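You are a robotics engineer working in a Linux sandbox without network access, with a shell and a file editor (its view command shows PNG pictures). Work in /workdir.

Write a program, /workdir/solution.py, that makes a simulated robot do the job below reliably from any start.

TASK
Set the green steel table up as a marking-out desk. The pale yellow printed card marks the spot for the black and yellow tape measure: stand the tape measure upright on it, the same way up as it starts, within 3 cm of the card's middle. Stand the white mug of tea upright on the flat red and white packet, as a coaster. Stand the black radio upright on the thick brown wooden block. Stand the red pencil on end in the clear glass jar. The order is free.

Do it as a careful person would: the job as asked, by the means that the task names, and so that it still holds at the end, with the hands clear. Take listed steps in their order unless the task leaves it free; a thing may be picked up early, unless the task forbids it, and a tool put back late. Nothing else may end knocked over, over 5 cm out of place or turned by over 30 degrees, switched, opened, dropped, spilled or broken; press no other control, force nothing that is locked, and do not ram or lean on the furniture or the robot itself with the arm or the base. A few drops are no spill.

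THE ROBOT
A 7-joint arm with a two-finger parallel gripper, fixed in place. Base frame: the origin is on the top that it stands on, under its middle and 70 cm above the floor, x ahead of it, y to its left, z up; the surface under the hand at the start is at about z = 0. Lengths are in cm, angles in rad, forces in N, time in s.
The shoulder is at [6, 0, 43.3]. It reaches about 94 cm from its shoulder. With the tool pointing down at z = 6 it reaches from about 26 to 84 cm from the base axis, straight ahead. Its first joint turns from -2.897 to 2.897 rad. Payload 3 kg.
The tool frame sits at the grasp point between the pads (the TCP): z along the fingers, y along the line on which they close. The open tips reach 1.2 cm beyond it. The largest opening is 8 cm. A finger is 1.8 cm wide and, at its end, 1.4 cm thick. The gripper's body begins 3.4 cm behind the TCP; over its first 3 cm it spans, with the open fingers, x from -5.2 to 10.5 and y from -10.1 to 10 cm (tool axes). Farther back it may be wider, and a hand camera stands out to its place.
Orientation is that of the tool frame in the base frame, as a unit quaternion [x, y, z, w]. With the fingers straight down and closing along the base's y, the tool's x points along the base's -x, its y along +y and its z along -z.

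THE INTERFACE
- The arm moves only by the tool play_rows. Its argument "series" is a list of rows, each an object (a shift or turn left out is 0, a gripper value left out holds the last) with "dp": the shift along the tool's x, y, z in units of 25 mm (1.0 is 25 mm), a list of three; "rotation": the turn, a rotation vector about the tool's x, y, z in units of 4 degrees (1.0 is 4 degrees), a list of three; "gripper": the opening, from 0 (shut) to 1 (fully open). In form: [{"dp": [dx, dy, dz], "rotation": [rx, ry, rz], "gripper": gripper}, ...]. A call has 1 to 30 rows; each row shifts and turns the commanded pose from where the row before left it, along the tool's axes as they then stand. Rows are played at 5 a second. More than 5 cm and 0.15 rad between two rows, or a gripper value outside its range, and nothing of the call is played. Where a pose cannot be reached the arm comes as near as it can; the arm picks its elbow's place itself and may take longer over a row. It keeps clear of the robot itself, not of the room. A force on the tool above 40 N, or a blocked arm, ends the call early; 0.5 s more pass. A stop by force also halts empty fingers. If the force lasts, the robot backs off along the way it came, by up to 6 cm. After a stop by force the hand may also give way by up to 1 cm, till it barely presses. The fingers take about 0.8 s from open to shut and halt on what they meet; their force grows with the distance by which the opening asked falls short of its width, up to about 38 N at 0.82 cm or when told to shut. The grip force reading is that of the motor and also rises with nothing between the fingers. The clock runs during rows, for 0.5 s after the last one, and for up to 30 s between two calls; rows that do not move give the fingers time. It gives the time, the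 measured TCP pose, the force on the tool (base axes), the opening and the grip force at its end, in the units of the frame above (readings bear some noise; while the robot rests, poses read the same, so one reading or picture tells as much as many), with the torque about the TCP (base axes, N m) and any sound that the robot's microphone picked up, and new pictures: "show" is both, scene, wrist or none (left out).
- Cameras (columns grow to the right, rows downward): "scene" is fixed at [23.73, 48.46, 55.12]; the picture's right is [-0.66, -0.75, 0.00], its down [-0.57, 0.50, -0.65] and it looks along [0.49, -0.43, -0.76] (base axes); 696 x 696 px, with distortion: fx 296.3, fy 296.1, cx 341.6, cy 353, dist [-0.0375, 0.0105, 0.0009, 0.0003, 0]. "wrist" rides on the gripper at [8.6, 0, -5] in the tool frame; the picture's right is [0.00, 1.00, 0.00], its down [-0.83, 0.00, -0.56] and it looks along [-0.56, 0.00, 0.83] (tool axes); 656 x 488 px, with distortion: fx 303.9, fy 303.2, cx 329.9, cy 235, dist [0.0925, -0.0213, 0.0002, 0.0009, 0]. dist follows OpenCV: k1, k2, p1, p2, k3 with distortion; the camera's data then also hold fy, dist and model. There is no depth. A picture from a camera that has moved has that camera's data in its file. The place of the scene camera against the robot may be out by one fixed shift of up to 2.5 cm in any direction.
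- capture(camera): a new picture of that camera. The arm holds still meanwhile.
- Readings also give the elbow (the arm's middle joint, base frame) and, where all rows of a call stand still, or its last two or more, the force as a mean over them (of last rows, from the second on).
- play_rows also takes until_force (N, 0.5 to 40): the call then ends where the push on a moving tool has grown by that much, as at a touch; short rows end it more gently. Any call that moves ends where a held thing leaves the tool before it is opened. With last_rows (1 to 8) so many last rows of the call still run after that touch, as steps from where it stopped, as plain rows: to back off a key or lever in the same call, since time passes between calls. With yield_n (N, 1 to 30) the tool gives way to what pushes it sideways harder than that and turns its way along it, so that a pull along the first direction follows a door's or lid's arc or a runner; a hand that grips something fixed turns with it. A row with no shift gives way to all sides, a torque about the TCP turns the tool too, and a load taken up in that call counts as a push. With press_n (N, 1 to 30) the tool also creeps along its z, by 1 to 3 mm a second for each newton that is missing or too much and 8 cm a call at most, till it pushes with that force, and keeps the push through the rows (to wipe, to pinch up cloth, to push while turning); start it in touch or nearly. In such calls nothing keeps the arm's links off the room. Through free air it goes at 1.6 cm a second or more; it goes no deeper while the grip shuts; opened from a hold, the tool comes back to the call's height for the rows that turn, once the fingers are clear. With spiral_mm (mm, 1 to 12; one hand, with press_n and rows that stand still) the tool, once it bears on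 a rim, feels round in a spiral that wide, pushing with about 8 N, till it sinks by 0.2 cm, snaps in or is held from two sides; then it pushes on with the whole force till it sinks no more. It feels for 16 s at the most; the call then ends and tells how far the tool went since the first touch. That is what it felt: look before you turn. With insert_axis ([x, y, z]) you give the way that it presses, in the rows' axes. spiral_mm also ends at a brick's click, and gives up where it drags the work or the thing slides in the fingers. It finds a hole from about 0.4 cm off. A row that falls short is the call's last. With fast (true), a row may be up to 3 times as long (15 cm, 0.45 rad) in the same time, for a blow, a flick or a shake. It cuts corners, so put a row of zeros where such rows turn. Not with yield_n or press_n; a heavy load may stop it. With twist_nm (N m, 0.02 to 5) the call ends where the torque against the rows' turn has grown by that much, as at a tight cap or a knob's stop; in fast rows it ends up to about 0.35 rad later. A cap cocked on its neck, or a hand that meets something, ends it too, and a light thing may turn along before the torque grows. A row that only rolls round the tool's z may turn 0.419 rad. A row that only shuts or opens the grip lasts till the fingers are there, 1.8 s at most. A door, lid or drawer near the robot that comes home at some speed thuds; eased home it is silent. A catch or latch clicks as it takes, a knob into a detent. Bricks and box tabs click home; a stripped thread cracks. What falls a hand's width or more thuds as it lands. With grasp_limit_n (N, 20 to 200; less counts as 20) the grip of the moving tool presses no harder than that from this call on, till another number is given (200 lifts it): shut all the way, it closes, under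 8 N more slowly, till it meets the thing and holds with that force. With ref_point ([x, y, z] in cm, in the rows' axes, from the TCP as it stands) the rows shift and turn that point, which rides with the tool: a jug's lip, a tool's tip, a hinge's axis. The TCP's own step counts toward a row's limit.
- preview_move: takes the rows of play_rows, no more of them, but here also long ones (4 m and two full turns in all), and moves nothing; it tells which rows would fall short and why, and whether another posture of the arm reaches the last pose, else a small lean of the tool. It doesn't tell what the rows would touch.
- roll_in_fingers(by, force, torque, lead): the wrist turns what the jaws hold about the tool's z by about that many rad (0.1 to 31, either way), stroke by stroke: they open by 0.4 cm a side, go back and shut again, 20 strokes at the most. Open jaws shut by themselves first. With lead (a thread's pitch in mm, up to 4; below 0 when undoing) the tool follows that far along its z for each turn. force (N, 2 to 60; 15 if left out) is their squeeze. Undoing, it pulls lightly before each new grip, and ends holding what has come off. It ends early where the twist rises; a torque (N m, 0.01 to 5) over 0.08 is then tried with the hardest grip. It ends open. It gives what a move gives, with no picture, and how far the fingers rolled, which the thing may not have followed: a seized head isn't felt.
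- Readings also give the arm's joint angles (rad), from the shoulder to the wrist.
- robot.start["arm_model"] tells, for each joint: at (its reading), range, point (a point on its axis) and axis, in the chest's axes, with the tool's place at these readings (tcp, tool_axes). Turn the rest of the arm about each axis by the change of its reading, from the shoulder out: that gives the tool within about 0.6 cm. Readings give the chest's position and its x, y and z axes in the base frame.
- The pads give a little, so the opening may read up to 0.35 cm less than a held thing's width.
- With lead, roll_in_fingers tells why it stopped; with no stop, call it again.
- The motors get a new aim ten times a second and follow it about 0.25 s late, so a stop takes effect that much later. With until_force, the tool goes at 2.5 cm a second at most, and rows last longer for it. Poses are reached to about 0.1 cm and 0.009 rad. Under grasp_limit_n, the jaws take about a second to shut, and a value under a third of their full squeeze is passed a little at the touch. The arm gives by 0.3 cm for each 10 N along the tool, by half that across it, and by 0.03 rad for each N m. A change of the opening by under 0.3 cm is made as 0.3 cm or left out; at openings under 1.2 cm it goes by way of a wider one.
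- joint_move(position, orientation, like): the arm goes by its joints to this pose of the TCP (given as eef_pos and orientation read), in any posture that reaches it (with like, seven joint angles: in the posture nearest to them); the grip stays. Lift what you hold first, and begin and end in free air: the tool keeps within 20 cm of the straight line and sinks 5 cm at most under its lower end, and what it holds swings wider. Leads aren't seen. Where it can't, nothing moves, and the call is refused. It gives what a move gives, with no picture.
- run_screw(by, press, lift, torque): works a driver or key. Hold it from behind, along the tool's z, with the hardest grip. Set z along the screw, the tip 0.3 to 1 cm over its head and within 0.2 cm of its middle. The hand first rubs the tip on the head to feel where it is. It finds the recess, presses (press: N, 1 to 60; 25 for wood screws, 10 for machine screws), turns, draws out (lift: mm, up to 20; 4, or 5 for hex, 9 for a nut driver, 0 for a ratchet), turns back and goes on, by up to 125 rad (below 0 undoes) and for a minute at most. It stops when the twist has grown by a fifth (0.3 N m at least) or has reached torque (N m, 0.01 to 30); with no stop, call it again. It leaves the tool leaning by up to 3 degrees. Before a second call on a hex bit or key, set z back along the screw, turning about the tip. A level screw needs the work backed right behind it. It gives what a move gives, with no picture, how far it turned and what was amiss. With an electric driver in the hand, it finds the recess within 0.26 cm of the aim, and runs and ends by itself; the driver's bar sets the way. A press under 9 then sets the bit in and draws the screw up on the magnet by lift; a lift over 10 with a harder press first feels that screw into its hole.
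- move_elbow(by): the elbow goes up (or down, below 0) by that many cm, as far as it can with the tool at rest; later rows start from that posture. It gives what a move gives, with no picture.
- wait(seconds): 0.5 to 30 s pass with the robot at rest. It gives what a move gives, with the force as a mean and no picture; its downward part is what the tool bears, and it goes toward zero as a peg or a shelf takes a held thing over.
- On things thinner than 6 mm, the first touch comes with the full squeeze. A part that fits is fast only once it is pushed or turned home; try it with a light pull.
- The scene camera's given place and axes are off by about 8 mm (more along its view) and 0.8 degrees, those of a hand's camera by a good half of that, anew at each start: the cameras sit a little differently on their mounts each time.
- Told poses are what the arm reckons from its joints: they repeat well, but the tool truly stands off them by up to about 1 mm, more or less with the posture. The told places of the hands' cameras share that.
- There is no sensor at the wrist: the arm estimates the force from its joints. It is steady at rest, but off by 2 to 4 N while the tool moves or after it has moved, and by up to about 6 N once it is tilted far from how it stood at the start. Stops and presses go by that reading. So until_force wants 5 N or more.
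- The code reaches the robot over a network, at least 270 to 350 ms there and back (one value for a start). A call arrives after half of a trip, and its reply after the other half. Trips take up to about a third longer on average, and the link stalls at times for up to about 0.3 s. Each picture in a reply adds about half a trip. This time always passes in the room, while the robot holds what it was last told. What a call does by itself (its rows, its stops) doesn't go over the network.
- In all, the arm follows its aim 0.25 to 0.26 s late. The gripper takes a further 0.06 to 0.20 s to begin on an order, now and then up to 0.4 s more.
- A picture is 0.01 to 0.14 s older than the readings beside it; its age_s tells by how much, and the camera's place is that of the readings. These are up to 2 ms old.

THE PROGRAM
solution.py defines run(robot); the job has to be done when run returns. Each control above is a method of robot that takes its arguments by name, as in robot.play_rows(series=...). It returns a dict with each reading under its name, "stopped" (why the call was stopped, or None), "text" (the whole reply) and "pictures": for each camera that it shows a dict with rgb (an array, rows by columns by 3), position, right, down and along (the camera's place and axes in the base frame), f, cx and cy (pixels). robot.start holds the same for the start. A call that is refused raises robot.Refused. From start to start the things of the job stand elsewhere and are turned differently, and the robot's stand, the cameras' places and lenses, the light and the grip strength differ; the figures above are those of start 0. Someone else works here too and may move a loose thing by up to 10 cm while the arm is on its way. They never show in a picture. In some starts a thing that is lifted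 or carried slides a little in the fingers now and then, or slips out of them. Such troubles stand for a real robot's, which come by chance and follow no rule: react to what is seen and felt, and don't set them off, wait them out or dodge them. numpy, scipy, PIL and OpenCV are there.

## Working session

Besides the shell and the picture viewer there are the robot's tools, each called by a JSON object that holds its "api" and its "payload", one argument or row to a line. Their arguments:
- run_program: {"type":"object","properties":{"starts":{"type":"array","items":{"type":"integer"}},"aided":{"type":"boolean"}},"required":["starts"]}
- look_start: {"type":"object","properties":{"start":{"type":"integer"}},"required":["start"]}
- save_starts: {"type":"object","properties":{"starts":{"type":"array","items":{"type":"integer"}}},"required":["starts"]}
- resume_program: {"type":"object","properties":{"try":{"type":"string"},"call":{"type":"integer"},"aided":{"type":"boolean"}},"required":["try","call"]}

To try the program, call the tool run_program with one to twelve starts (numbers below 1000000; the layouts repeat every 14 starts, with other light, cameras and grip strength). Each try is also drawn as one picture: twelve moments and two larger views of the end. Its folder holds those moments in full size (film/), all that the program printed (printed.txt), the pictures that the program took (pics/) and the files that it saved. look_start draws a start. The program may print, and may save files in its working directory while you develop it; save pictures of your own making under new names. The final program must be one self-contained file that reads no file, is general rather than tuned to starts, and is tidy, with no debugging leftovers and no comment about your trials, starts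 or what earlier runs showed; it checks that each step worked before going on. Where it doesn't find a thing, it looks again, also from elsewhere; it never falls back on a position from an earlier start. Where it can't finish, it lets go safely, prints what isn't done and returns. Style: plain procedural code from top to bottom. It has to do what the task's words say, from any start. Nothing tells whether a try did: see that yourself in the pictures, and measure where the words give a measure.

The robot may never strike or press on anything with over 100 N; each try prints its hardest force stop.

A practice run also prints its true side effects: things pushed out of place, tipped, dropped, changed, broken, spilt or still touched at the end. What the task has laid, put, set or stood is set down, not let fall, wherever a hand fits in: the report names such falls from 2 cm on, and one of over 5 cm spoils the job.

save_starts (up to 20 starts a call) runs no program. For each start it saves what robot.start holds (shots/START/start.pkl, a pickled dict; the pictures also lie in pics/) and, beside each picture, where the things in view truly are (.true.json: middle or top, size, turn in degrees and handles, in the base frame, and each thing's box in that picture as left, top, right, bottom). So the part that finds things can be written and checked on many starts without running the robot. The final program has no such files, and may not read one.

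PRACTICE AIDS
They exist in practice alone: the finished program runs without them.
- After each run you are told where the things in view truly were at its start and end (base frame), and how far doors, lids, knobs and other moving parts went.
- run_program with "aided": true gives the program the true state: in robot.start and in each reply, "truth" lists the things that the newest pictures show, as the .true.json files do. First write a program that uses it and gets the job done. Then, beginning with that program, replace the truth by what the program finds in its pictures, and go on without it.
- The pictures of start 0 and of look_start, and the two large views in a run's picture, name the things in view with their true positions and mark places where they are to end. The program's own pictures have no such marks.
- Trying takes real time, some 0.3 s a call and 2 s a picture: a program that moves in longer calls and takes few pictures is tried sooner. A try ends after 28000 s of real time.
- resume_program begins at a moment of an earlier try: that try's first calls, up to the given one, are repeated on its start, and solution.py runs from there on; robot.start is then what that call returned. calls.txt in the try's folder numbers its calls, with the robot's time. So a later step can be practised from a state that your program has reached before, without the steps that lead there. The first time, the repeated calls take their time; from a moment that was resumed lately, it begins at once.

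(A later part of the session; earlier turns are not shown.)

View /workdir/v/a.png

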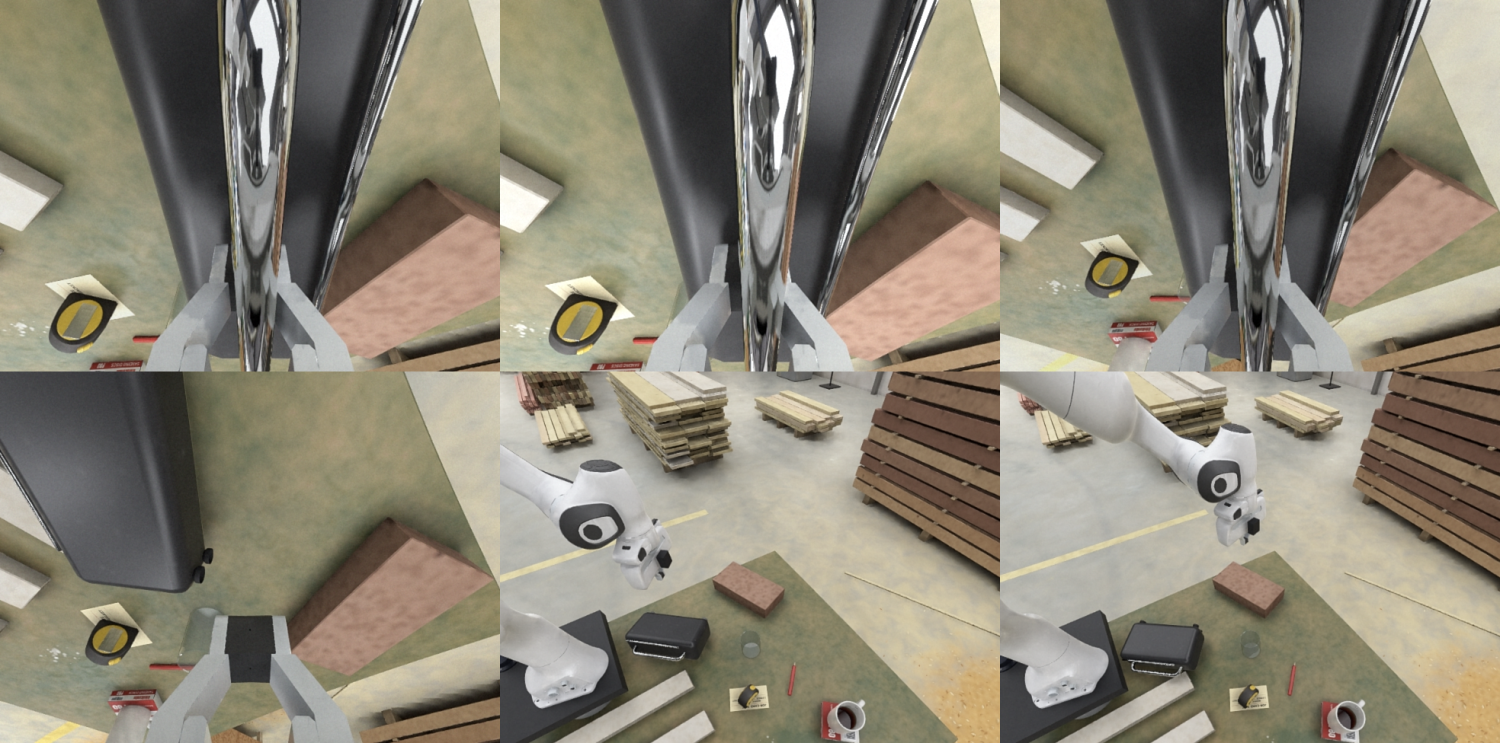

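```bash
cd /workdir && ls && cat build.sh && wc -l src/* && cat src/00_head.py src/10_geometry.py src/30_arm.py
```

```text
build.sh
cal.py
devlib.py
ex.py
fix2.npy
geo.py
meas.py
mont.py
pics
runs
shots
solution.py
src
start0
t1.py
tab.py
tplan.py
v
#!/bin/bash
# usage: build.sh parts...
cd /workdir/src; python3 - "$@" <<'P'
import sys
open('/workdir/solution.py','w').write('\n\n'.join(open(f).read() for f in sys.argv[1:]))
P
    8 src/00_head.py
   43 src/10_geometry.py
  171 src/30_arm.py
  192 src/40_plan.py
  104 src/50_move.py
   70 src/aided_main.py
   40 src/dev_log.py
    6 src/x_main.py
  634 total
"""Sets a table up as a marking-out desk: radio on block, mug on packet, tape measure on card, pencil in jar."""

from itertools import permutations, product

import cv2
import numpy as np
from scipy.optimize import least_squares
from scipy.spatial.transform import Rotation
# ---------------------------------------------------------------------------
# Poses are 4 x 4 matrices; lengths are in cm and angles in rad.
# ---------------------------------------------------------------------------

def shift(x=0.0, y=0.0, z=0.0):
    pose = np.eye(4)
    pose[:3, 3] = x, y, z
    return pose


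def turn(x=0.0, y=0.0, z=0.0):
    pose = np.eye(4)
    pose[:3, :3] = Rotation.from_rotvec([x, y, z]).as_matrix()
    return pose


def apply(pose, points):
    return np.asarray(points, float) @ np.swapaxes(pose[..., :3, :3], -1, -2) + pose[..., None, :3, 3]


def wrap(angle):
    return (angle + np.pi) % (2 * np.pi) - np.pi


def rotation_between(a, b):
    """The rotation vector from pose a to pose b, in a's axes."""
    return Rotation.from_matrix(np.swapaxes(a[..., :3, :3], -1, -2) @ b[..., :3, :3]).as_rotvec()


def heading(pose, axis=0):
    return np.arctan2(pose[..., 1, axis], pose[..., 0, axis])


def lattice(xs, ys, zs):
    return np.stack(np.meshgrid(xs, ys, zs, indexing="ij"), -1).reshape(-1, 3).astype(float)


def ring(radius, z, count=24):
    angle = np.arange(count) * 2 * np.pi / count
    return np.stack([radius * np.cos(angle), radius * np.sin(angle), np.full(count, float(z))], 1)


DOWN = turn(y=np.pi)
# ---------------------------------------------------------------------------
# The arm's kinematics and its room to move
# ---------------------------------------------------------------------------

ARM = {}

# Each thing's bulk in its own frame: (round, middle, half size).
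SOLIDS = {
    "card": [],
    "packet": [(False, (0, 0, 1.25), (5.5, 5.5, 1.25))],
    "block": [(False, (0, 0, 3), (14, 7, 3))],
    "jar": [(True, (0, 0, 4.5), (3.5, 3.5, 4.5))],
    "pencil": [(False, (0, 0, 0.4), (5.5, 0.65, 0.4))],
    "tape": [(False, (0, 0, 2.2), (3.6, 1.7, 2.2)), (False, (0, 0, 5.5), (2.4, 1.7, 1.2))],
    "mug": [(True, (0, 0, 4.75), (4.0, 4.0, 4.75)), (False, (5.8, 0, 5.3), (1.8, 0.8, 3.2))],
    "radio": [(False, (0, 0, 7.9), (13, 4.4, 7.9)), (False, (0, 0, 17.4), (9.6, 0.7, 1.7)),
              (False, (0, 0, 5.6), (12, 6, 1.5))],
}
STAND = [(False, (-2.5, 3.5, 5), (18, 18.5, 5.3)), (True, (6, 0, 25), (9, 9, 25)),
         (True, (-16, 16.5, 50), (5, 5, 50))]

PALM = np.vstack([
    lattice((-2.2, 0, 2.2), np.linspace(-10.1, 10.1, 9), (-3.4,)),
    lattice((-3.2, 3.2), np.linspace(-10.1, 10.1, 7), (-6.5, -10)),
    lattice((-5.2,), (-3, 0, 3), (-3.4, -6.5, -10)),
    lattice((5.5, 8, 10.5), (-2.6, 0, 2.6), (-3.4,)),
    lattice((7, 11), (-2.6, 2.6), (-6.5,)),
])


def finger_points(gap):
    half = np.vstack([lattice((-0.9, 0.9), (gap / 2, gap / 2 + 1.4), (1.2, -0.6)),
                      lattice((-1, 1), (gap / 2 + 0.6, gap / 2 + 2.6), (-2.4,))])
    return np.vstack([half, half * (1, -1, 1)])


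def solid_points(name):
    """Points over the outside of a thing, in its own frame."""
    points = []
    for is_round, middle, half in SOLIDS[name]:
        steps = [np.linspace(-h, h, int(np.ceil(h / 1.6)) + 1) for h in half]
        if is_round:
            part = np.vstack([ring(half[0], z, 12) for z in steps[2]])
        else:
            part = lattice(*steps)
            part = part[(np.abs(part) > np.array(half) - 1e-6).any(1)]
        points.append(part + middle)
    return np.vstack(points)


def solid_distance(points, solids, pose):
    local = (points - pose[:3, 3]) @ pose[:3, :3]
    nearest = np.full(points.shape[:-1], 50.0)
    for is_round, middle, half in solids:
        out = np.abs(local - middle)
        if is_round:
            out = np.stack([np.hypot(out[..., 0], out[..., 1]) - half[0], out[..., 2] - half[2]], -1)
        else:
            out = out - half
        nearest = np.minimum(nearest, np.linalg.norm(np.maximum(out, 0), axis=-1) + np.minimum(out.max(-1), 0))
    return nearest


def room_distance(points, things, skip=()):
    """How far points are from the stand, the clutter on the table and the things."""
    nearest = np.minimum(solid_distance(points, STAND, np.eye(4)), clutter_distance(points))
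    for name, pose in things.items():
        if name not in skip and SOLIDS[name]:
            nearest = np.minimum(nearest, solid_distance(points, SOLIDS[name], pose))
    return nearest


def load_arm(start):
    model = start["arm_model"]
    chest = np.eye(4)
    chest[:3, :3] = np.array(start["chest axes"], float).T
    chest[:3, 3] = start["chest position"]
    tool = np.eye(4)
    tool[:3, :3] = Rotation.from_matrix(np.array(model["tool_axes"], float).T).as_matrix()
    tool[:3, 3] = model["tcp"]
    axes = np.array(model["axis"], float) @ chest[:3, :3].T
    axes /= np.linalg.norm(axes, axis=1, keepdims=True)
    ARM.update(at=np.array(model["at"], float), range=np.array(model["range"], float), axes=axes,
               points=apply(chest, model["point"]), tool=chest @ tool,
               cross=np.array([np.cross(np.eye(3), axis) for axis in axes]))
    ARM["shoulder"] = ARM["points"][1]
    upper, fore = ARM["points"][3] - ARM["shoulder"], ARM["points"][4] - ARM["points"][3]
    ARM["span"] = np.linalg.norm(upper) + np.linalg.norm(fore)


def forward(joints):
    """Tool poses, joint points and joint axes for rows of joint angles."""
    count = len(joints)
    link = np.tile(np.eye(4), (count, 1, 1))
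    points, axes = np.empty((count, 7, 3)), np.empty((count, 7, 3))
    for i in range(7):
        axes[:, i] = link[:, :3, :3] @ ARM["axes"][i]
        points[:, i] = link[:, :3, :3] @ ARM["points"][i] + link[:, :3, 3]
        angle, cross = (joints[:, i] - ARM["at"][i])[:, None, None], ARM["cross"][i]
        step = np.tile(np.eye(4), (count, 1, 1))
        step[:, :3, :3] += np.sin(angle) * cross + (1 - np.cos(angle)) * (cross @ cross)
        step[:, :3, 3] = ARM["points"][i] - step[:, :3, :3] @ ARM["points"][i]
        link = link @ step
    return link @ ARM["tool"], points, axes


def azimuth(poses):
    return np.arctan2(poses[..., 1, 3] - ARM["shoulder"][1], poses[..., 0, 3] - ARM["shoulder"][0])


def radius(poses):
    return np.linalg.norm(poses[..., :2, 3] - ARM["shoulder"][:2], axis=-1)


def inverse(poses, joints=None, rounds=40):
    """Joint angles, with the elbow up, for tool poses; and whether they reach them."""
    low, high = ARM["range"][:, 0] + 0.04, ARM["range"][:, 1] - 0.04
    low[3] = 0.5
    if joints is None:
        middle = ARM["range"][6].mean()
        joints = np.tile([0, 0.5, 0, 1.8, 0, 0.9, 0], (len(poses), 1))
        joints[:, 0] = azimuth(poses)
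        joints[:, 6] = middle + wrap(azimuth(poses) - heading(poses, 1) + np.pi / 2 - middle)
    for step in range(rounds + 1):
        joints = np.clip(joints, low, high)
        tool, points, axes = forward(joints)
        spin = np.einsum("nij,nj->ni", tool[:, :3, :3], rotation_between(tool, poses))
        error = np.hstack([poses[:, :3, 3] - tool[:, :3, 3], 25 * spin])
        if step == rounds:
            return joints, np.linalg.norm(error, axis=1) < 0.12
        jacobian = np.concatenate([np.cross(axes, tool[:, None, :3, 3] - points), 25 * axes], 2)
        pull = np.zeros_like(joints)
        if step < rounds - 5:
            pull[:, 2], pull[:, 4] = -0.3 * joints[:, 2], -0.03 * joints[:, 4]
        error -= np.einsum("nij,ni->nj", jacobian, pull)
        normal = np.swapaxes(jacobian, 1, 2) @ jacobian + 0.6 * np.eye(6)
        change = pull + (jacobian @ np.linalg.solve(normal, error[..., None]))[..., 0]
        joints = joints + change / np.maximum(1, np.abs(change).max(1, keepdims=True) / 0.35)


def arm_balls(joints):
    """Middles and radii of balls that cover the wrist and the forearm."""
    tool, points, axes = forward(joints)
    tcp, along, elbow, wrist = tool[:, :3, 3], tool[:, :3, 2], points[:, 3], points[:, 4]
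    middles = [tcp - 13 * along, tcp - 19 * along, tcp - 25 * along, (tcp - 21 * along + wrist) / 2, wrist,
               wrist + 8 * axes[:, 5], wrist + 7 * axes[:, 5] - 9 * axes[:, 4],
               wrist + 4 * axes[:, 5] - 18 * axes[:, 4], wrist - 27 * axes[:, 4], elbow]
    return np.stack(middles, 1), np.array([5.2, 5.5, 5.5, 6, 6, 6, 5.5, 6.5, 7, 9])


def strain(joints):
    """A cost that grows toward the joints' limits and toward a stretched arm."""
    margin = np.minimum(joints - ARM["range"][:, 0], ARM["range"][:, 1] - joints)
    return (12 * (np.maximum(0.45 - margin, 0) ** 2).sum(1) + 6 * np.maximum(1.1 - joints[:, 3], 0) ** 2
            + 0.1 * joints[:, 4] ** 2)


def clearance(poses, joints, things, name, gap, grasps=None, target=None):
    """The least room round the hand and the arm, and round the held thing if grasps are given."""
    others = {key: pose for key, pose in things.items() if key != name or grasps is None}
    palm = apply(poses, PALM)
    room = np.minimum(room_distance(palm, others, skip=("pencil",) if name == "pencil" else ()), palm[..., 2]).min(1)
    fingers = apply(poses, finger_points(gap))
    room = np.minimum(room, room_distance(fingers, things, skip=(name,)).min(1) + 0.4)
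    middles, radii = arm_balls(joints)
    balls = np.minimum(room_distance(middles[:, :-2], others), middles[:, :-2, 2]) - radii[:-2]
    room = np.minimum(room, balls.min(1) - 0.5)
    if grasps is not None:
        held = apply(poses @ np.linalg.inv(grasps), solid_points(name))
        room = np.minimum(room, room_distance(held, things, skip=(name, target)).min(1))
    return room
```

```bash
cd /workdir && cat src/40_plan.py src/50_move.py
```

```text
# ---------------------------------------------------------------------------
# Choosing grasps, places and the ways between them
# ---------------------------------------------------------------------------

TARGET = {"radio": "block", "mug": "packet", "tape": "card", "pencil": "jar"}
TOP = {"block": 6.0, "packet": 2.5, "card": 0.1, "jar": 0.4}
OPENING = {"radio": 4.6, "mug": 3.0, "tape": 6.2, "pencil": 3.6}
HOVER = 9.0
STATION_HEIGHT = 38.0
LEAST_ROOM = 0.5


def grasp_choices(name):
    """Tool poses in the thing's frame, each with a cost."""
    choices = []
    if name == "tape":
        for flip, pitch in product((0, np.pi), np.radians(np.arange(-60, 61, 10))):
            choices.append((shift(z=3.2) @ turn(z=flip) @ DOWN @ turn(y=pitch) @ shift(z=-1.3), abs(pitch)))
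    elif name == "radio":
        for flip, pitch, roll in product((0, np.pi), np.radians(np.arange(-10, 21, 5)),
                                         np.radians(np.arange(-30, 31, 10))):
            grasp = shift(z=18.4) @ turn(z=flip) @ turn(x=roll) @ DOWN @ turn(y=pitch) @ shift(z=0.3 - abs(pitch))
            choices.append((grasp, 2 * abs(pitch) + 5 * abs(roll)))
    elif name == "mug":
        for spot, flip, pitch in product(np.radians(np.arange(45, 316, 15)), (0, np.pi),
                                         np.radians(np.arange(-40, 41, 10))):
            grasp = turn(z=spot) @ shift(3.75, 0, 9.5) @ turn(z=np.pi / 2 + flip) @ DOWN
            depth = 1.9 - 1.5 * abs(pitch)
            choices.append((grasp @ shift(-0.3 * pitch, 0, depth) @ turn(y=pitch), 3 * abs(pitch)))
    elif name == "pencil":
        for end, flip, lean in product((0, np.pi), (0, np.pi), np.radians(np.arange(0, 36, 5))):
            height = 1.2 * np.cos(lean) + 0.9 * np.sin(lean) + 0.1
            grasp = turn(z=end) @ shift(4.4 + 1.0 * np.sin(lean), 0, height) @ turn(y=lean) @ turn(z=flip) @ DOWN
            choices.append((grasp, end / 2 + 3 * abs(lean - 0.3)))
    return np.array([grasp for grasp, _ in choices]), np.array([cost for _, cost in choices])


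def goal_choices(name, target_pose, grasp):
    """Poses in which the thing may end on its target."""
    base = target_pose @ shift(z=TOP[TARGET[name]])
    if name == "radio":
        return np.array([base, base @ turn(z=np.pi)])
    upright = np.eye(4)
    if name == "pencil":
        upright = shift(z=5.5) @ turn(y=-np.sign(grasp[0, 3]) * np.pi / 2) @ shift(z=-0.4)
    return np.array([base @ turn(z=yaw) @ upright for yaw in np.arange(24) * np.pi / 12])


def raised(poses, by):
    poses = poses.copy()
    poses[..., 2, 3] += by
    return poses


def backed_off(poses, by):
    """The poses drawn back, half upward and half along the fingers."""
    way = np.array([0, 0, 1.0]) - poses[..., :3, 2]
    poses = poses.copy()
    poses[..., :3, 3] += by * way / np.linalg.norm(way, axis=-1, keepdims=True)
    return poses


def station(poses):
    """The poses lifted clear of everything and drawn in to an easy reach."""
    scale = np.clip(radius(poses), 42, 66) / radius(poses)
    poses = poses.copy()
    poses[..., :2, 3] = ARM["shoulder"][:2] + (poses[..., :2, 3] - ARM["shoulder"][:2]) * scale[..., None]
    poses[..., 2, 3] = STATION_HEIGHT
    return poses


def line(a, b, shares):
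    spin = rotation_between(a, b)
    poses = np.tile(a, (len(shares), 1, 1))
    poses[:, :3, :3] = a[:3, :3] @ Rotation.from_rotvec(np.outer(shares, spin)).as_matrix()
    poses[:, :3, 3] += np.outer(shares, b[:3, 3] - a[:3, 3])
    return poses


def swing(a, b, yaw, shares):
    """Poses from a to b round the robot, turning about the vertical by about yaw."""
    yaw += wrap(heading(b, 1) - heading(a, 1) - yaw)
    poses = line(a, turn(z=-yaw) @ b, shares)
    poses[:, :3, :3] = Rotation.from_rotvec(np.outer(shares, (0, 0, yaw))).as_matrix() @ poses[:, :3, :3]
    angle = azimuth(a) + shares * (azimuth(b) - azimuth(a))
    reach = radius(a) + shares * (radius(b) - radius(a))
    poses[:, :2, 3] = ARM["shoulder"][:2] + reach[:, None] * np.stack([np.cos(angle), np.sin(angle)], 1)
    return poses


def rate(poses, things, name, grasps=None, target=None):
    """Joint angles for the poses and their costs, infinite where out of reach or too tight."""
    joints, reached = inverse(poses)
    cost = np.full(len(poses), np.inf)
    if reached.any():
        room = clearance(poses[reached], joints[reached], things, name, OPENING[name],
                         None if grasps is None else grasps[reached], target)
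        cost[reached] = np.where(room > LEAST_ROOM, strain(joints[reached]) + 0.8 * np.maximum(2.2 - room, 0) ** 2, np.inf)
    return joints, cost


def follow(paths, joints, things, name, grasps=None, target=None):
    """The least room along each path (minus infinity where the arm cannot follow it), and the last joint angles."""
    room = np.full(len(paths), np.inf)
    for step in range(paths.shape[1]):
        before = joints
        joints, reached = inverse(paths[:, step], joints, 14)
        reached &= np.abs(joints - before).max(1) < 1.0
        here = clearance(paths[:, step], joints, things, name, OPENING[name], grasps, target)
        room = np.minimum(room, np.where(reached, here, -np.inf))
    return room, joints


def way_out(pose):
    """Corners of the empty hand's way from a grasp up to its station."""
    hover = backed_off(pose, HOVER)
    above = backed_off(hover, max(0.0, 26 - hover[2, 3]))
    return [pose, hover, above, station(above)]


def sample(corners, count=3):
    return np.vstack([line(a, b, np.arange(1, count + 1) / count) for a, b in zip(corners, corners[1:])])


def carry_ends(name, start, grasp, goal, lift):
    """The tool poses between which the thing is swung, with its underside at the given height."""
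    place = goal @ grasp
    under = apply(start @ np.linalg.inv(grasp), solid_points(name))[:, 2].min()
    over = raised(place, lift - TOP[TARGET[name]])
    up = raised(start, over[2, 3] - start[2, 3] if name == "pencil" else max(0.0, lift - under))
    up[:2, 3] += np.clip(33 - radius(up), 0, 3) * (up[:2, 3] - ARM["shoulder"][:2]) / radius(up)
    return up, over


def plan_carry(name, things, starts, start_joints, grasps, costs, most=40):
    """Ways to carry the thing to its target from each tool pose in starts, the best first."""
    target = TARGET[name]
    goals = [goal_choices(name, things[target], grasp) for grasp in grasps]
    index = np.concatenate([np.full(len(each), i) for i, each in enumerate(goals)])
    goals = np.vstack(goals)
    places = goals @ grasps[index]
    joints, cost = rate(places, things, name, grasps[index], target)
    twist = joints[:, 6] - start_joints[index, 6]
    cost += costs[index] + 0.3 * np.abs(twist)
    best = [i for i in np.argsort(cost)[:most] if np.isfinite(cost[i])]
    if not best:
        return []
    yaws = azimuth(places) - azimuth(starts)[index] - twist
    after = [{**things, name: goals[i]} for i in best]
    plans = []
    lowest = 11.5 if name == "pencil" else max(TOP[target], 2.5) + 2.5
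    for extra in (0, 4, 8, 12, 17, 23):
        ends = [carry_ends(name, starts[index[i]], grasps[index[i]], goals[i], lowest + extra) for i in best]
        joints, held = start_joints[index[best]], grasps[index[best]]
        up = np.array([sample([starts[index[i]], a]) for i, (a, _) in zip(best, ends)])
        across = np.array([swing(a, b, yaws[i], np.arange(1, 15) / 14) for i, (a, b) in zip(best, ends)])
        down = np.array([sample([b, places[i]], 4) for i, (_, b) in zip(best, ends)])
        out = np.array([sample(way_out(places[i]), 2) for i in best])
        room_up, joints = follow(up, joints, things, name, held, target)
        room_across, joints = follow(across, joints, things, name, held)
        room_down, joints = follow(down, joints, things, name, held, target)
        room_out, _ = follow(out, joints, {key: pose for key, pose in things.items() if key != name}, name)
        clear = np.min([room_up, room_across - 1.2, room_down, room_out], axis=0) > LEAST_ROOM
        plans += [dict(name=name, cost=cost[i] + 0.08 * extra, grasp=grasps[index[i]], goal=goals[i], yaw=yaws[i],
                       lift=lowest + extra, source=index[i]) for i, ok in zip(best, clear) if ok]
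        best = [i for i, ok in zip(best, clear) if not ok]
        if not best or plans and min(plan["cost"] for plan in plans) < cost[best].min() + 0.08 * (extra + 4):
            break
    return sorted(plans, key=lambda plan: plan["cost"])


def plan_picks(name, things, grasps, costs, most=16):
    """The best grasps that the hand can come down to: their indices, costs, and joint angles at both ends."""
    picks = things[name] @ grasps
    joints, cost = rate(picks, things, name)
    cost += costs
    best = np.array([i for i in np.argsort(cost)[:3 * most] if np.isfinite(cost[i])], int)
    if not len(best):
        return best, cost[best], joints[best], joints[best]
    room, high = follow(np.array([sample(way_out(picks[i])) for i in best]), joints[best], things, name)
    keep = np.flatnonzero(room > LEAST_ROOM)[:most]
    return best[keep], cost[best[keep]], joints[best[keep]], high[keep]


def plan_job(name, things):
    """Ways to pick the thing up and set it on its target, the best first."""
    grasps, costs = grasp_choices(name)
    best, costs, joints, high = plan_picks(name, things, grasps, costs)
    if not len(best):
        return []
    plans = plan_carry(name, things, things[name] @ grasps[best], joints, grasps[best], costs)
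    return [dict(plan, posture=high[plan["source"]], joints=joints[plan["source"]]) for plan in plans]
# ---------------------------------------------------------------------------
# Moving
# ---------------------------------------------------------------------------

NOW = {}


def tool_pose(reply):
    pose = shift(*reply["eef_pos"])
    pose[:3, :3] = Rotation.from_quat(reply["orientation"]).as_matrix()
    return pose


def take_note(reply, aim=None):
    NOW["reply"], NOW["tool"] = reply, tool_pose(reply)
    NOW["aim"] = NOW["tool"] if aim is None or reply["stopped"] else aim
    return reply


def rows_through(poses, start):
    rows = []
    for before, pose in zip([start, *poses], poses):
        rows.append({"dp": ((pose[:3, 3] - before[:3, 3]) @ before[:3, :3] / 2.5).tolist(),
                     "rotation": (np.degrees(rotation_between(before, pose)) / 4).tolist()})
    return rows


def play(robot, poses, gap=None, **options):
    rows = rows_through(poses, NOW["aim"])
    if gap is not None:
        rows[0]["gripper"] = float(np.clip(gap / 8, 0, 1))
    return take_note(robot.play_rows(series=rows, **options), poses[-1])


def eased(path, speed):
    """Pieces of a path, given as a function of its share, each beginning and ending at rest."""
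    poses = path(np.linspace(0, 1, 9))
    length = np.linalg.norm(np.diff(poses[:, :3, 3], axis=0), axis=1).max() * 8
    angle = np.linalg.norm(rotation_between(poses[:-1], poses[1:]), axis=1).max() * 8
    rows = 1.6 * max(length, 33 * angle) / (0.2 * speed)
    count = int(rows // 27) + 1
    steps = np.arange(1, int(rows / count) + 3) / (int(rows / count) + 2)
    return [path((piece + (1 - np.cos(np.pi * steps)) / 2) / count) for piece in range(count)]


def straight(corners, speed):
    return [piece for a, b in zip(corners, corners[1:]) if not np.allclose(a, b, atol=0.003)
            for piece in eased(lambda shares: line(a, b, shares), speed)]


def travel(robot, pieces, gap=None, show=None):
    """Plays the pieces of a way in few calls; true if the tool came to its end."""
    calls = [[]]
    for piece in pieces:
        if len(calls[-1]) + len(piece) > 29:
            calls.append([])
        calls[-1] += list(piece)
    calls[-1].append(calls[-1][-1] if calls[-1] else NOW["aim"])
    for poses in calls:
        reply = play(robot, poses, gap, **({"show": show} if show and poses is calls[-1] else {}))
        if reply["stopped"] or not near(NOW["tool"], poses[-1], 1.0, 0.06):
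            take_note(reply)
            return False
    return True


def near(a, b, distance, angle):
    return np.linalg.norm(a[:3, 3] - b[:3, 3]) < distance and np.linalg.norm(rotation_between(a, b)) < angle


def go(robot, corners, speed=22.0, gap=None, show=None):
    return travel(robot, straight([NOW["aim"], *corners], speed), gap, show)


def in_reach(robot, poses):
    """Asks the robot whether it can pass through the poses from where it is."""
    try:
        return "short" not in robot.preview_move(series=rows_through(poses, NOW["aim"]))["text"]
    except robot.Refused:
        return False


def jump(robot, pose, joints):
    """Goes by the joints to a pose high over the table, in a posture like the given one."""
    try:
        reply = robot.joint_move(position=pose[:3, 3].tolist(), like=[float(angle) for angle in joints],
                                 orientation=Rotation.from_matrix(pose[:3, :3]).as_quat().tolist())
    except robot.Refused:
        return False
    take_note(reply, pose)
    return near(NOW["tool"], pose, 1.0, 0.06)


def feel_down(robot, depth, force, step=0.15):
    """Lowers the tool gently by at most depth; true if it met something."""
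    count = min(30, int(np.ceil(depth / step)))
    poses = line(NOW["aim"], raised(NOW["aim"], -depth), np.arange(1, count + 1) / count)
    return bool(play(robot, poses, until_force=force)["stopped"])


def set_gap(robot, gap, show=None, **options):
    if show:
        options["show"] = show
    return play(robot, [NOW["aim"]] * 3, gap, **options)["finger_gap"]
```

```bash
cd /workdir && cat src/aided_main.py src/dev_log.py cal.py devlib.py
```

```text
NAMES={'tape measure':'tape','job card':'card','mug':'mug','disc packet':'packet','radio':'radio','timber offcut':'block','carpenter pencil':'pencil','brush jar':'jar'}
THINGS={}
def clutter_distance(p): return np.full(p.shape[:-1],50.)
def observe(skip=None):
    for t in NOW['reply'].get('truth') or []:
        if 'centre' in t and t['name'] in NAMES and NAMES[t['name']]!=skip and t['tilt']<30:
            n=NAMES[t['name']]; P=shift(*t['centre'][:2],t['foot_top_z'][0])@turn(z=np.radians(t['yaw']))
            if n=='mug': P=P@shift(-1.75)
            THINGS[n]=P
def plan_order(todo,things):
    best=[]
    for name in todo:
        plans=plan_job(name,things)
        if plans:
            rest=[name]+plan_order([n for n in todo if n!=name],{**things,name:plans[0]['goal']})
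            if len(rest)==len(todo): return rest
            best=max(best,rest,key=len)
    return best
def job(robot,name):
    for attempt in range(3):
        plans=plan_job(name,THINGS)
        if not plans: print('no plan'); return
        plan=plans[0]; seen=THINGS[name]; pick=seen@plan['grasp']; way=way_out(pick)
        print('JOB',name,'cost %.2f'%plan['cost'],'grasp',plan['grasp'][:3,3].round(1),plan['grasp'][:3,2].round(2),'q',plan['joints'].round(1))
        jump(robot,way[-1],plan['posture'])
        go(robot,way[-2:0:-1],gap=OPENING[name],show='both'); observe()
        print('err',(NOW['tool']-NOW['aim'])[:3,3].round(2))
        if near(seen,THINGS[name],1,.1):
            pick=THINGS[name]@plan['grasp']
            go(robot,[backed_off(pick,3)],12,show='wrist'); observe()
        if near(seen,THINGS[name],1,.1):
            if name=='pencil':
                go(robot,[raised(pick,.8)],12); feel_down(robot,1.4,6); print('touch',NOW['tool'][2,3]-pick[2,3]); go(robot,[raised(NOW['tool'],.15)],show='wrist')
            else: go(robot,[pick],12,show='wrist')
            observe()
        if near(seen,THINGS[name],1,.1): break
        print('MOVED')
        go(robot,way[1:])
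    print('err',(NOW['tool']-NOW['aim'])[:3,3].round(2))
    set_gap(robot,0,show='wrist')
    goal=plan['goal']; a,b=carry_ends(name,NOW['aim'],plan['grasp'],goal,plan['lift'])
    go(robot,[a],10,show='both')
    print('err',(NOW['tool']-NOW['aim'])[:3,3].round(2))
    old=THINGS[TARGET[name]]
    travel(robot,eased(lambda s:swing(a,b,plan['yaw'],s),12),show='both'); observe(name)
    print('err',(NOW['tool']-NOW['aim'])[:3,3].round(2))
    d=shift(*(THINGS[TARGET[name]]-old)[:3,3]); goal=d@goal; place=goal@plan['grasp']
    if NOW['reply']['finger_gap']<=.15: print('LOST')
    else:
        go(robot,[d@b,raised(place,1.5)],10,show='wrist')
        feel_down(robot,2.7,7); print('touch',NOW['tool'][2,3]-place[2,3])
        set_gap(robot,OPENING[name],show='wrist')
    THINGS[name]=goal
    way=way_out(NOW['aim']); go(robot,way[1:2],10,show='both'); go(robot,way[2:])
def run(robot):
    load_arm(robot.start); take_note(robot.start); observe()
    go(robot,[raised(NOW['aim'],max(0,38-NOW['aim'][2,3]))])
    for az,yaw in[(-1.0,-.3),(-.35,-.5),(.35,.5),(1.0,.3)]:
        p=shift(6)@turn(z=az)@shift(36,0,48)@turn(z=yaw)@DOWN
        jump(robot,p,inverse(p[None])[0][0]); go(robot,[],show='both'); observe()
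    if 'jar' not in THINGS:
        p=shift(6)@turn(z=azimuth(THINGS['packet'])/2+azimuth(THINGS['block'])/2)@shift(55,0,32)@DOWN
        jump(robot,p,inverse(p[None])[0][0]); go(robot,[],show='both'); observe()
    print(THINGS.keys())
    order=plan_order([n for n in['mug','tape','radio','pencil'] if TARGET[n] in THINGS],THINGS); print(order)
    for name in order: job(robot,name)
    for name in TARGET:
        if name not in order: print('NOT PLANNED',name)
    p=shift(6)@turn(z=azimuth(THINGS['packet']))@shift(40,0,45)@DOWN
    jump(robot,p,inverse(p[None])[0][0]); go(robot,[],show='both')
import pickle as _pk, time as _time, builtins as _b
_out=open('dev.txt','w')
def print(*a):
    _b.print(*a,file=_out,flush=True)
class _Log:
    def __init__(s, robot):
        s.r=robot; s.Refused=robot.Refused; s.start=robot.start; s.log=[('start',{},robot.start)]; s.last={}; s.n=0; s.tr(robot.start)
    def tr(s,r):
        for t in r.get('truth') or []:
            if 'centre' in t and 'knob' not in t['name'] and 'long' not in t['name']:
                v=(t['centre'],t['yaw'],t['tilt'])
                o=s.last.get(t['name'])
                if o and (np.abs(np.subtract(o[0],v[0])).max()>.15 or abs(o[1]-v[1])>1.5 or abs(o[2]-v[2])>1.5):
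                    T=tool_pose(NOW['reply'] if 'eef_pos' not in r else r)
                    print('      T',t['name'],*v,'in tool',((np.array(v[0])-T[:3,3])@T[:3,:3]).round(2))
                    s.last[t['name']]=v
                if not o: s.last[t['name']]=v
    def __getattr__(s,name):
        def call(**kw):
            s.n+=1
            try: r=getattr(s.r,name)(**kw)
            except s.Refused as e:
                print('   #%d'%s.n,name,'REFUSED',str(e)[:200]); raise
            s.log.append((name,kw,r))
            if 'eef_pos' in r:
                extra=[l for l in r['text'].split('\n') if l.split(':')[0] not in('t','eef_pos','orientation','contact_force','torque','finger_gap','grip_force','joint angles','elbow','chest position','chest axes','mean force',"joints allow a turn about the tool's z of")]
                print('   #%d'%s.n,name[:5],len(kw.get('series',[])),'t%.0f'%r['t'],r['eef_pos'],'F',r['contact_force'],'M',r['torque'],'gap',r['finger_gap'],r['grip_force'],'q',np.round(r['joint angles'],1).tolist(),*( [r['stopped'].split('; the comm')[0]] if r['stopped'] else []),*[e[:160] for e in extra if not r['stopped'] or r['stopped'] not in e])
            elif name=='preview_move' and 'every row' not in r['text']: print('   #%d'%s.n,name,r['text'][:250])
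            s.tr(r)
            return r
        return call
_run=run
def run(robot):
    L=_Log(robot)
    try: _run(L)
    finally:
        for _,_,r in L.log:
            for p in (r.get('pictures') or {}).values():
                if 'rgb' in p: p['png']=cv2.imencode('.png',p.pop('rgb'))[1]
        _pk.dump(L.log,open('log.pkl','wb'))
import numpy as np, cv2, pickle, time
from scipy.spatial.transform import Rotation as Rot
from scipy.optimize import least_squares
def camera(pic,fix):
    R=np.stack([pic['right'],pic['down'],pic['along']],1).astype(float)
    R=Rot.from_matrix(R).as_matrix()
    K=np.array([[pic['f'],0,pic['cx']],[0,pic.get('fy',pic['f']),pic['cy']],[0,0,1.]])
    return dict(p=np.asarray(pic['position'],float)+R@fix[:3],R=R@Rot.from_rotvec(fix[3:]).as_matrix(),K=K,dist=np.asarray(pic['dist'],float))
def project(c,P):
    Q=(np.asarray(P,float)-c['p'])@c['R']; z=np.maximum(Q[...,2],.5)
    x=np.clip(Q[...,0]/z,-1.6,1.6);y=np.clip(Q[...,1]/z,-1.6,1.6)
    k1,k2,p1,p2,k3=c['dist']; r2=x*x+y*y; g=1+r2*(k1+r2*(k2+r2*k3)); K=c['K']
    return np.stack([K[0,0]*(x*g+2*p1*x*y+p2*(r2+2*x*x))+K[0,2],K[1,1]*(y*g+p1*(r2+2*y*y)+2*p2*x*y)+K[1,2]],-1)
def rays(c,uv):
    n=cv2.undistortPointsIter(np.asarray(uv,float).reshape(-1,1,2),c['K'],c['dist'],None,None,(3,30,1e-6))[:,0]
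    return np.c_[n,np.ones(len(n))]
def ground(c,ray,z=0):
    d=ray@c['R'].T; return c['p']+d*((z-c['p'][2])/d[:,2])[:,None]
RES=.25
gx,gy=np.meshgrid(np.arange(0,110,RES),np.arange(-90,100,RES),indexing='ij'); G=np.stack([gx,gy,0*gx],-1)
def flat(pic,c,wrist):
    L=np.log(cv2.GaussianBlur(pic['rgb'].astype(np.float32),(0,0),.8)+8)
    rg=L[...,0]-L[...,1]; yb=(L[...,0]+L[...,1])/2-L[...,2]; lum=L.mean(2)
    ok=(yb>.15)&(rg<.2)&(lum<5.05)&(lum>4)
    if wrist: ok[310:]=0
    ok=cv2.erode(ok.astype(np.uint8),np.ones((5,5)),borderValue=0)
    uv=project(c,G).astype(np.float32)
    m=cv2.remap(ok,uv,None,cv2.INTER_NEAREST).astype(np.float32)
    d=G-c['p']; dist=np.linalg.norm(d,axis=-1)
    m*=(dist**2/c['p'][2]<170)&(d@c['R'][:,2]>.55*dist)
    t=cv2.remap(rg+.5*lum,uv,None,cv2.INTER_LINEAR)
    b=lambda s: cv2.GaussianBlur(t*m,(0,0),s)/(cv2.GaussianBlur(m,(0,0),s)+1e-3)
    return (b(1)-b(6))*m,m
def matches(A,B,h=14,s=10,stride=14):
    both=cv2.blur(A[1]*B[1],(2*h+1,2*h+1)); out=[]
    for i in range(h+s,both.shape[0]-h-s,stride):
        for j in range(h+s,both.shape[1]-h-s,stride):
            if both[i,j]<.97: continue
            r=cv2.matchTemplate(B[0][i-h-s:i+h+s+1,j-h-s:j+h+s+1],A[0][i-h:i+h+1,j-h:j+h+1],cv2.TM_CCOEFF_NORMED)
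            a,b=np.unravel_index(r.argmax(),r.shape)
            if r[a,b]<.75 or not(0<a<2*s and 0<b<2*s): continue
            da=(r[a-1,b]-r[a+1,b])/(2*(r[a-1,b]+r[a+1,b]-2*r[a,b])); db=(r[a,b-1]-r[a,b+1])/(2*(r[a,b-1]+r[a,b+1]-2*r[a,b]))
            out.append((G[i,j],G[i,j]+RES*np.array([a+da-s,b+db-s,0])))
    return np.array(out).reshape(-1,2,3)
def calibrate(pics,fix=None,it=2):
    fix=np.zeros(12) if fix is None else fix
    part=lambda x,k: x[:6] if k=='wrist' else x[6:]
    for _ in range(it):
        C=[camera(p,part(fix,k)) for k,p in pics]; F=[flat(p,c,k=='wrist') for (k,p),c in zip(pics,C)]
        M=[]
        for i in range(len(pics)):
            for j in range(i):
                if pics[i][0]==pics[j][0]=='scene': continue
                m=matches(F[i],F[j],s=16 if 'scene' in (pics[i][0],pics[j][0]) and _==0 else 10)
                if len(m): M.append((i,j,(m[:,0]-C[i]['p'])@C[i]['R'],(m[:,1]-C[j]['p'])@C[j]['R']))
        def res(x):
            C=[camera(p,part(x,k)) for k,p in pics]
            return np.concatenate([(ground(C[i],a)-ground(C[j],b))[:,:2].ravel() for i,j,a,b in M]+[x*np.tile([.05,.05,.05,3,3,3],2)])
        o=least_squares(res,fix,loss='soft_l1',f_scale=.08,x_scale=np.tile([1,1,1,.02,.02,.02],2))
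        print(len(o.fun)//2,'before',np.median(abs(res(fix))).round(3),'after',np.median(abs(o.fun)).round(3),o.x[:3].round(2),np.degrees(o.x[3:6]).round(2),o.x[6:9].round(2),np.degrees(o.x[9:]).round(2))
        fix=o.x
    return fix
if __name__=='__main__':
    L=pickle.load(open('runs/002_start0/log.pkl','rb'))
    t=time.time()
    pics=[('wrist',r['pictures']['wrist']) for r in L[:21]]+[('scene',L[1]['pictures']['scene'])]
    fix=calibrate(pics);print(time.time()-t); np.save('fix2.npy',fix)
    calibrate([pics[i] for i in (0,1,2,6,-1)])
import pickle,json,glob,time,numpy as np,cv2
from itertools import product,permutations
from scipy.spatial.transform import Rotation
from scipy.optimize import least_squares
NAMES={'tape measure':'tape','job card':'card','mug':'mug','disc packet':'packet','radio':'radio','timber offcut':'block','carpenter pencil':'pencil','brush jar':'jar'}
def truth_things(tr):
    out={}
    for t in tr:
        if 'centre' in t and t['name'] in NAMES:
            n=NAMES[t['name']]; P=np.eye(4); P[:3,:3]=Rotation.from_euler('z',t['yaw'],degrees=True).as_matrix(); P[:2,3]=t['centre'][:2]; P[2,3]=t['foot_top_z'][0]
            if n=='mug': P[:3,3]-=1.75*P[:3,0]
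            out[n]=P
    return out
def layout(s):
    out={}
    for d in glob.glob('shots/*'):
        if int(d.split('/')[1])%14==s%14:
            for f in glob.glob(d+'/pics/*.true.json'): out.update(truth_things(json.load(open(f))['things']))
    return out
```

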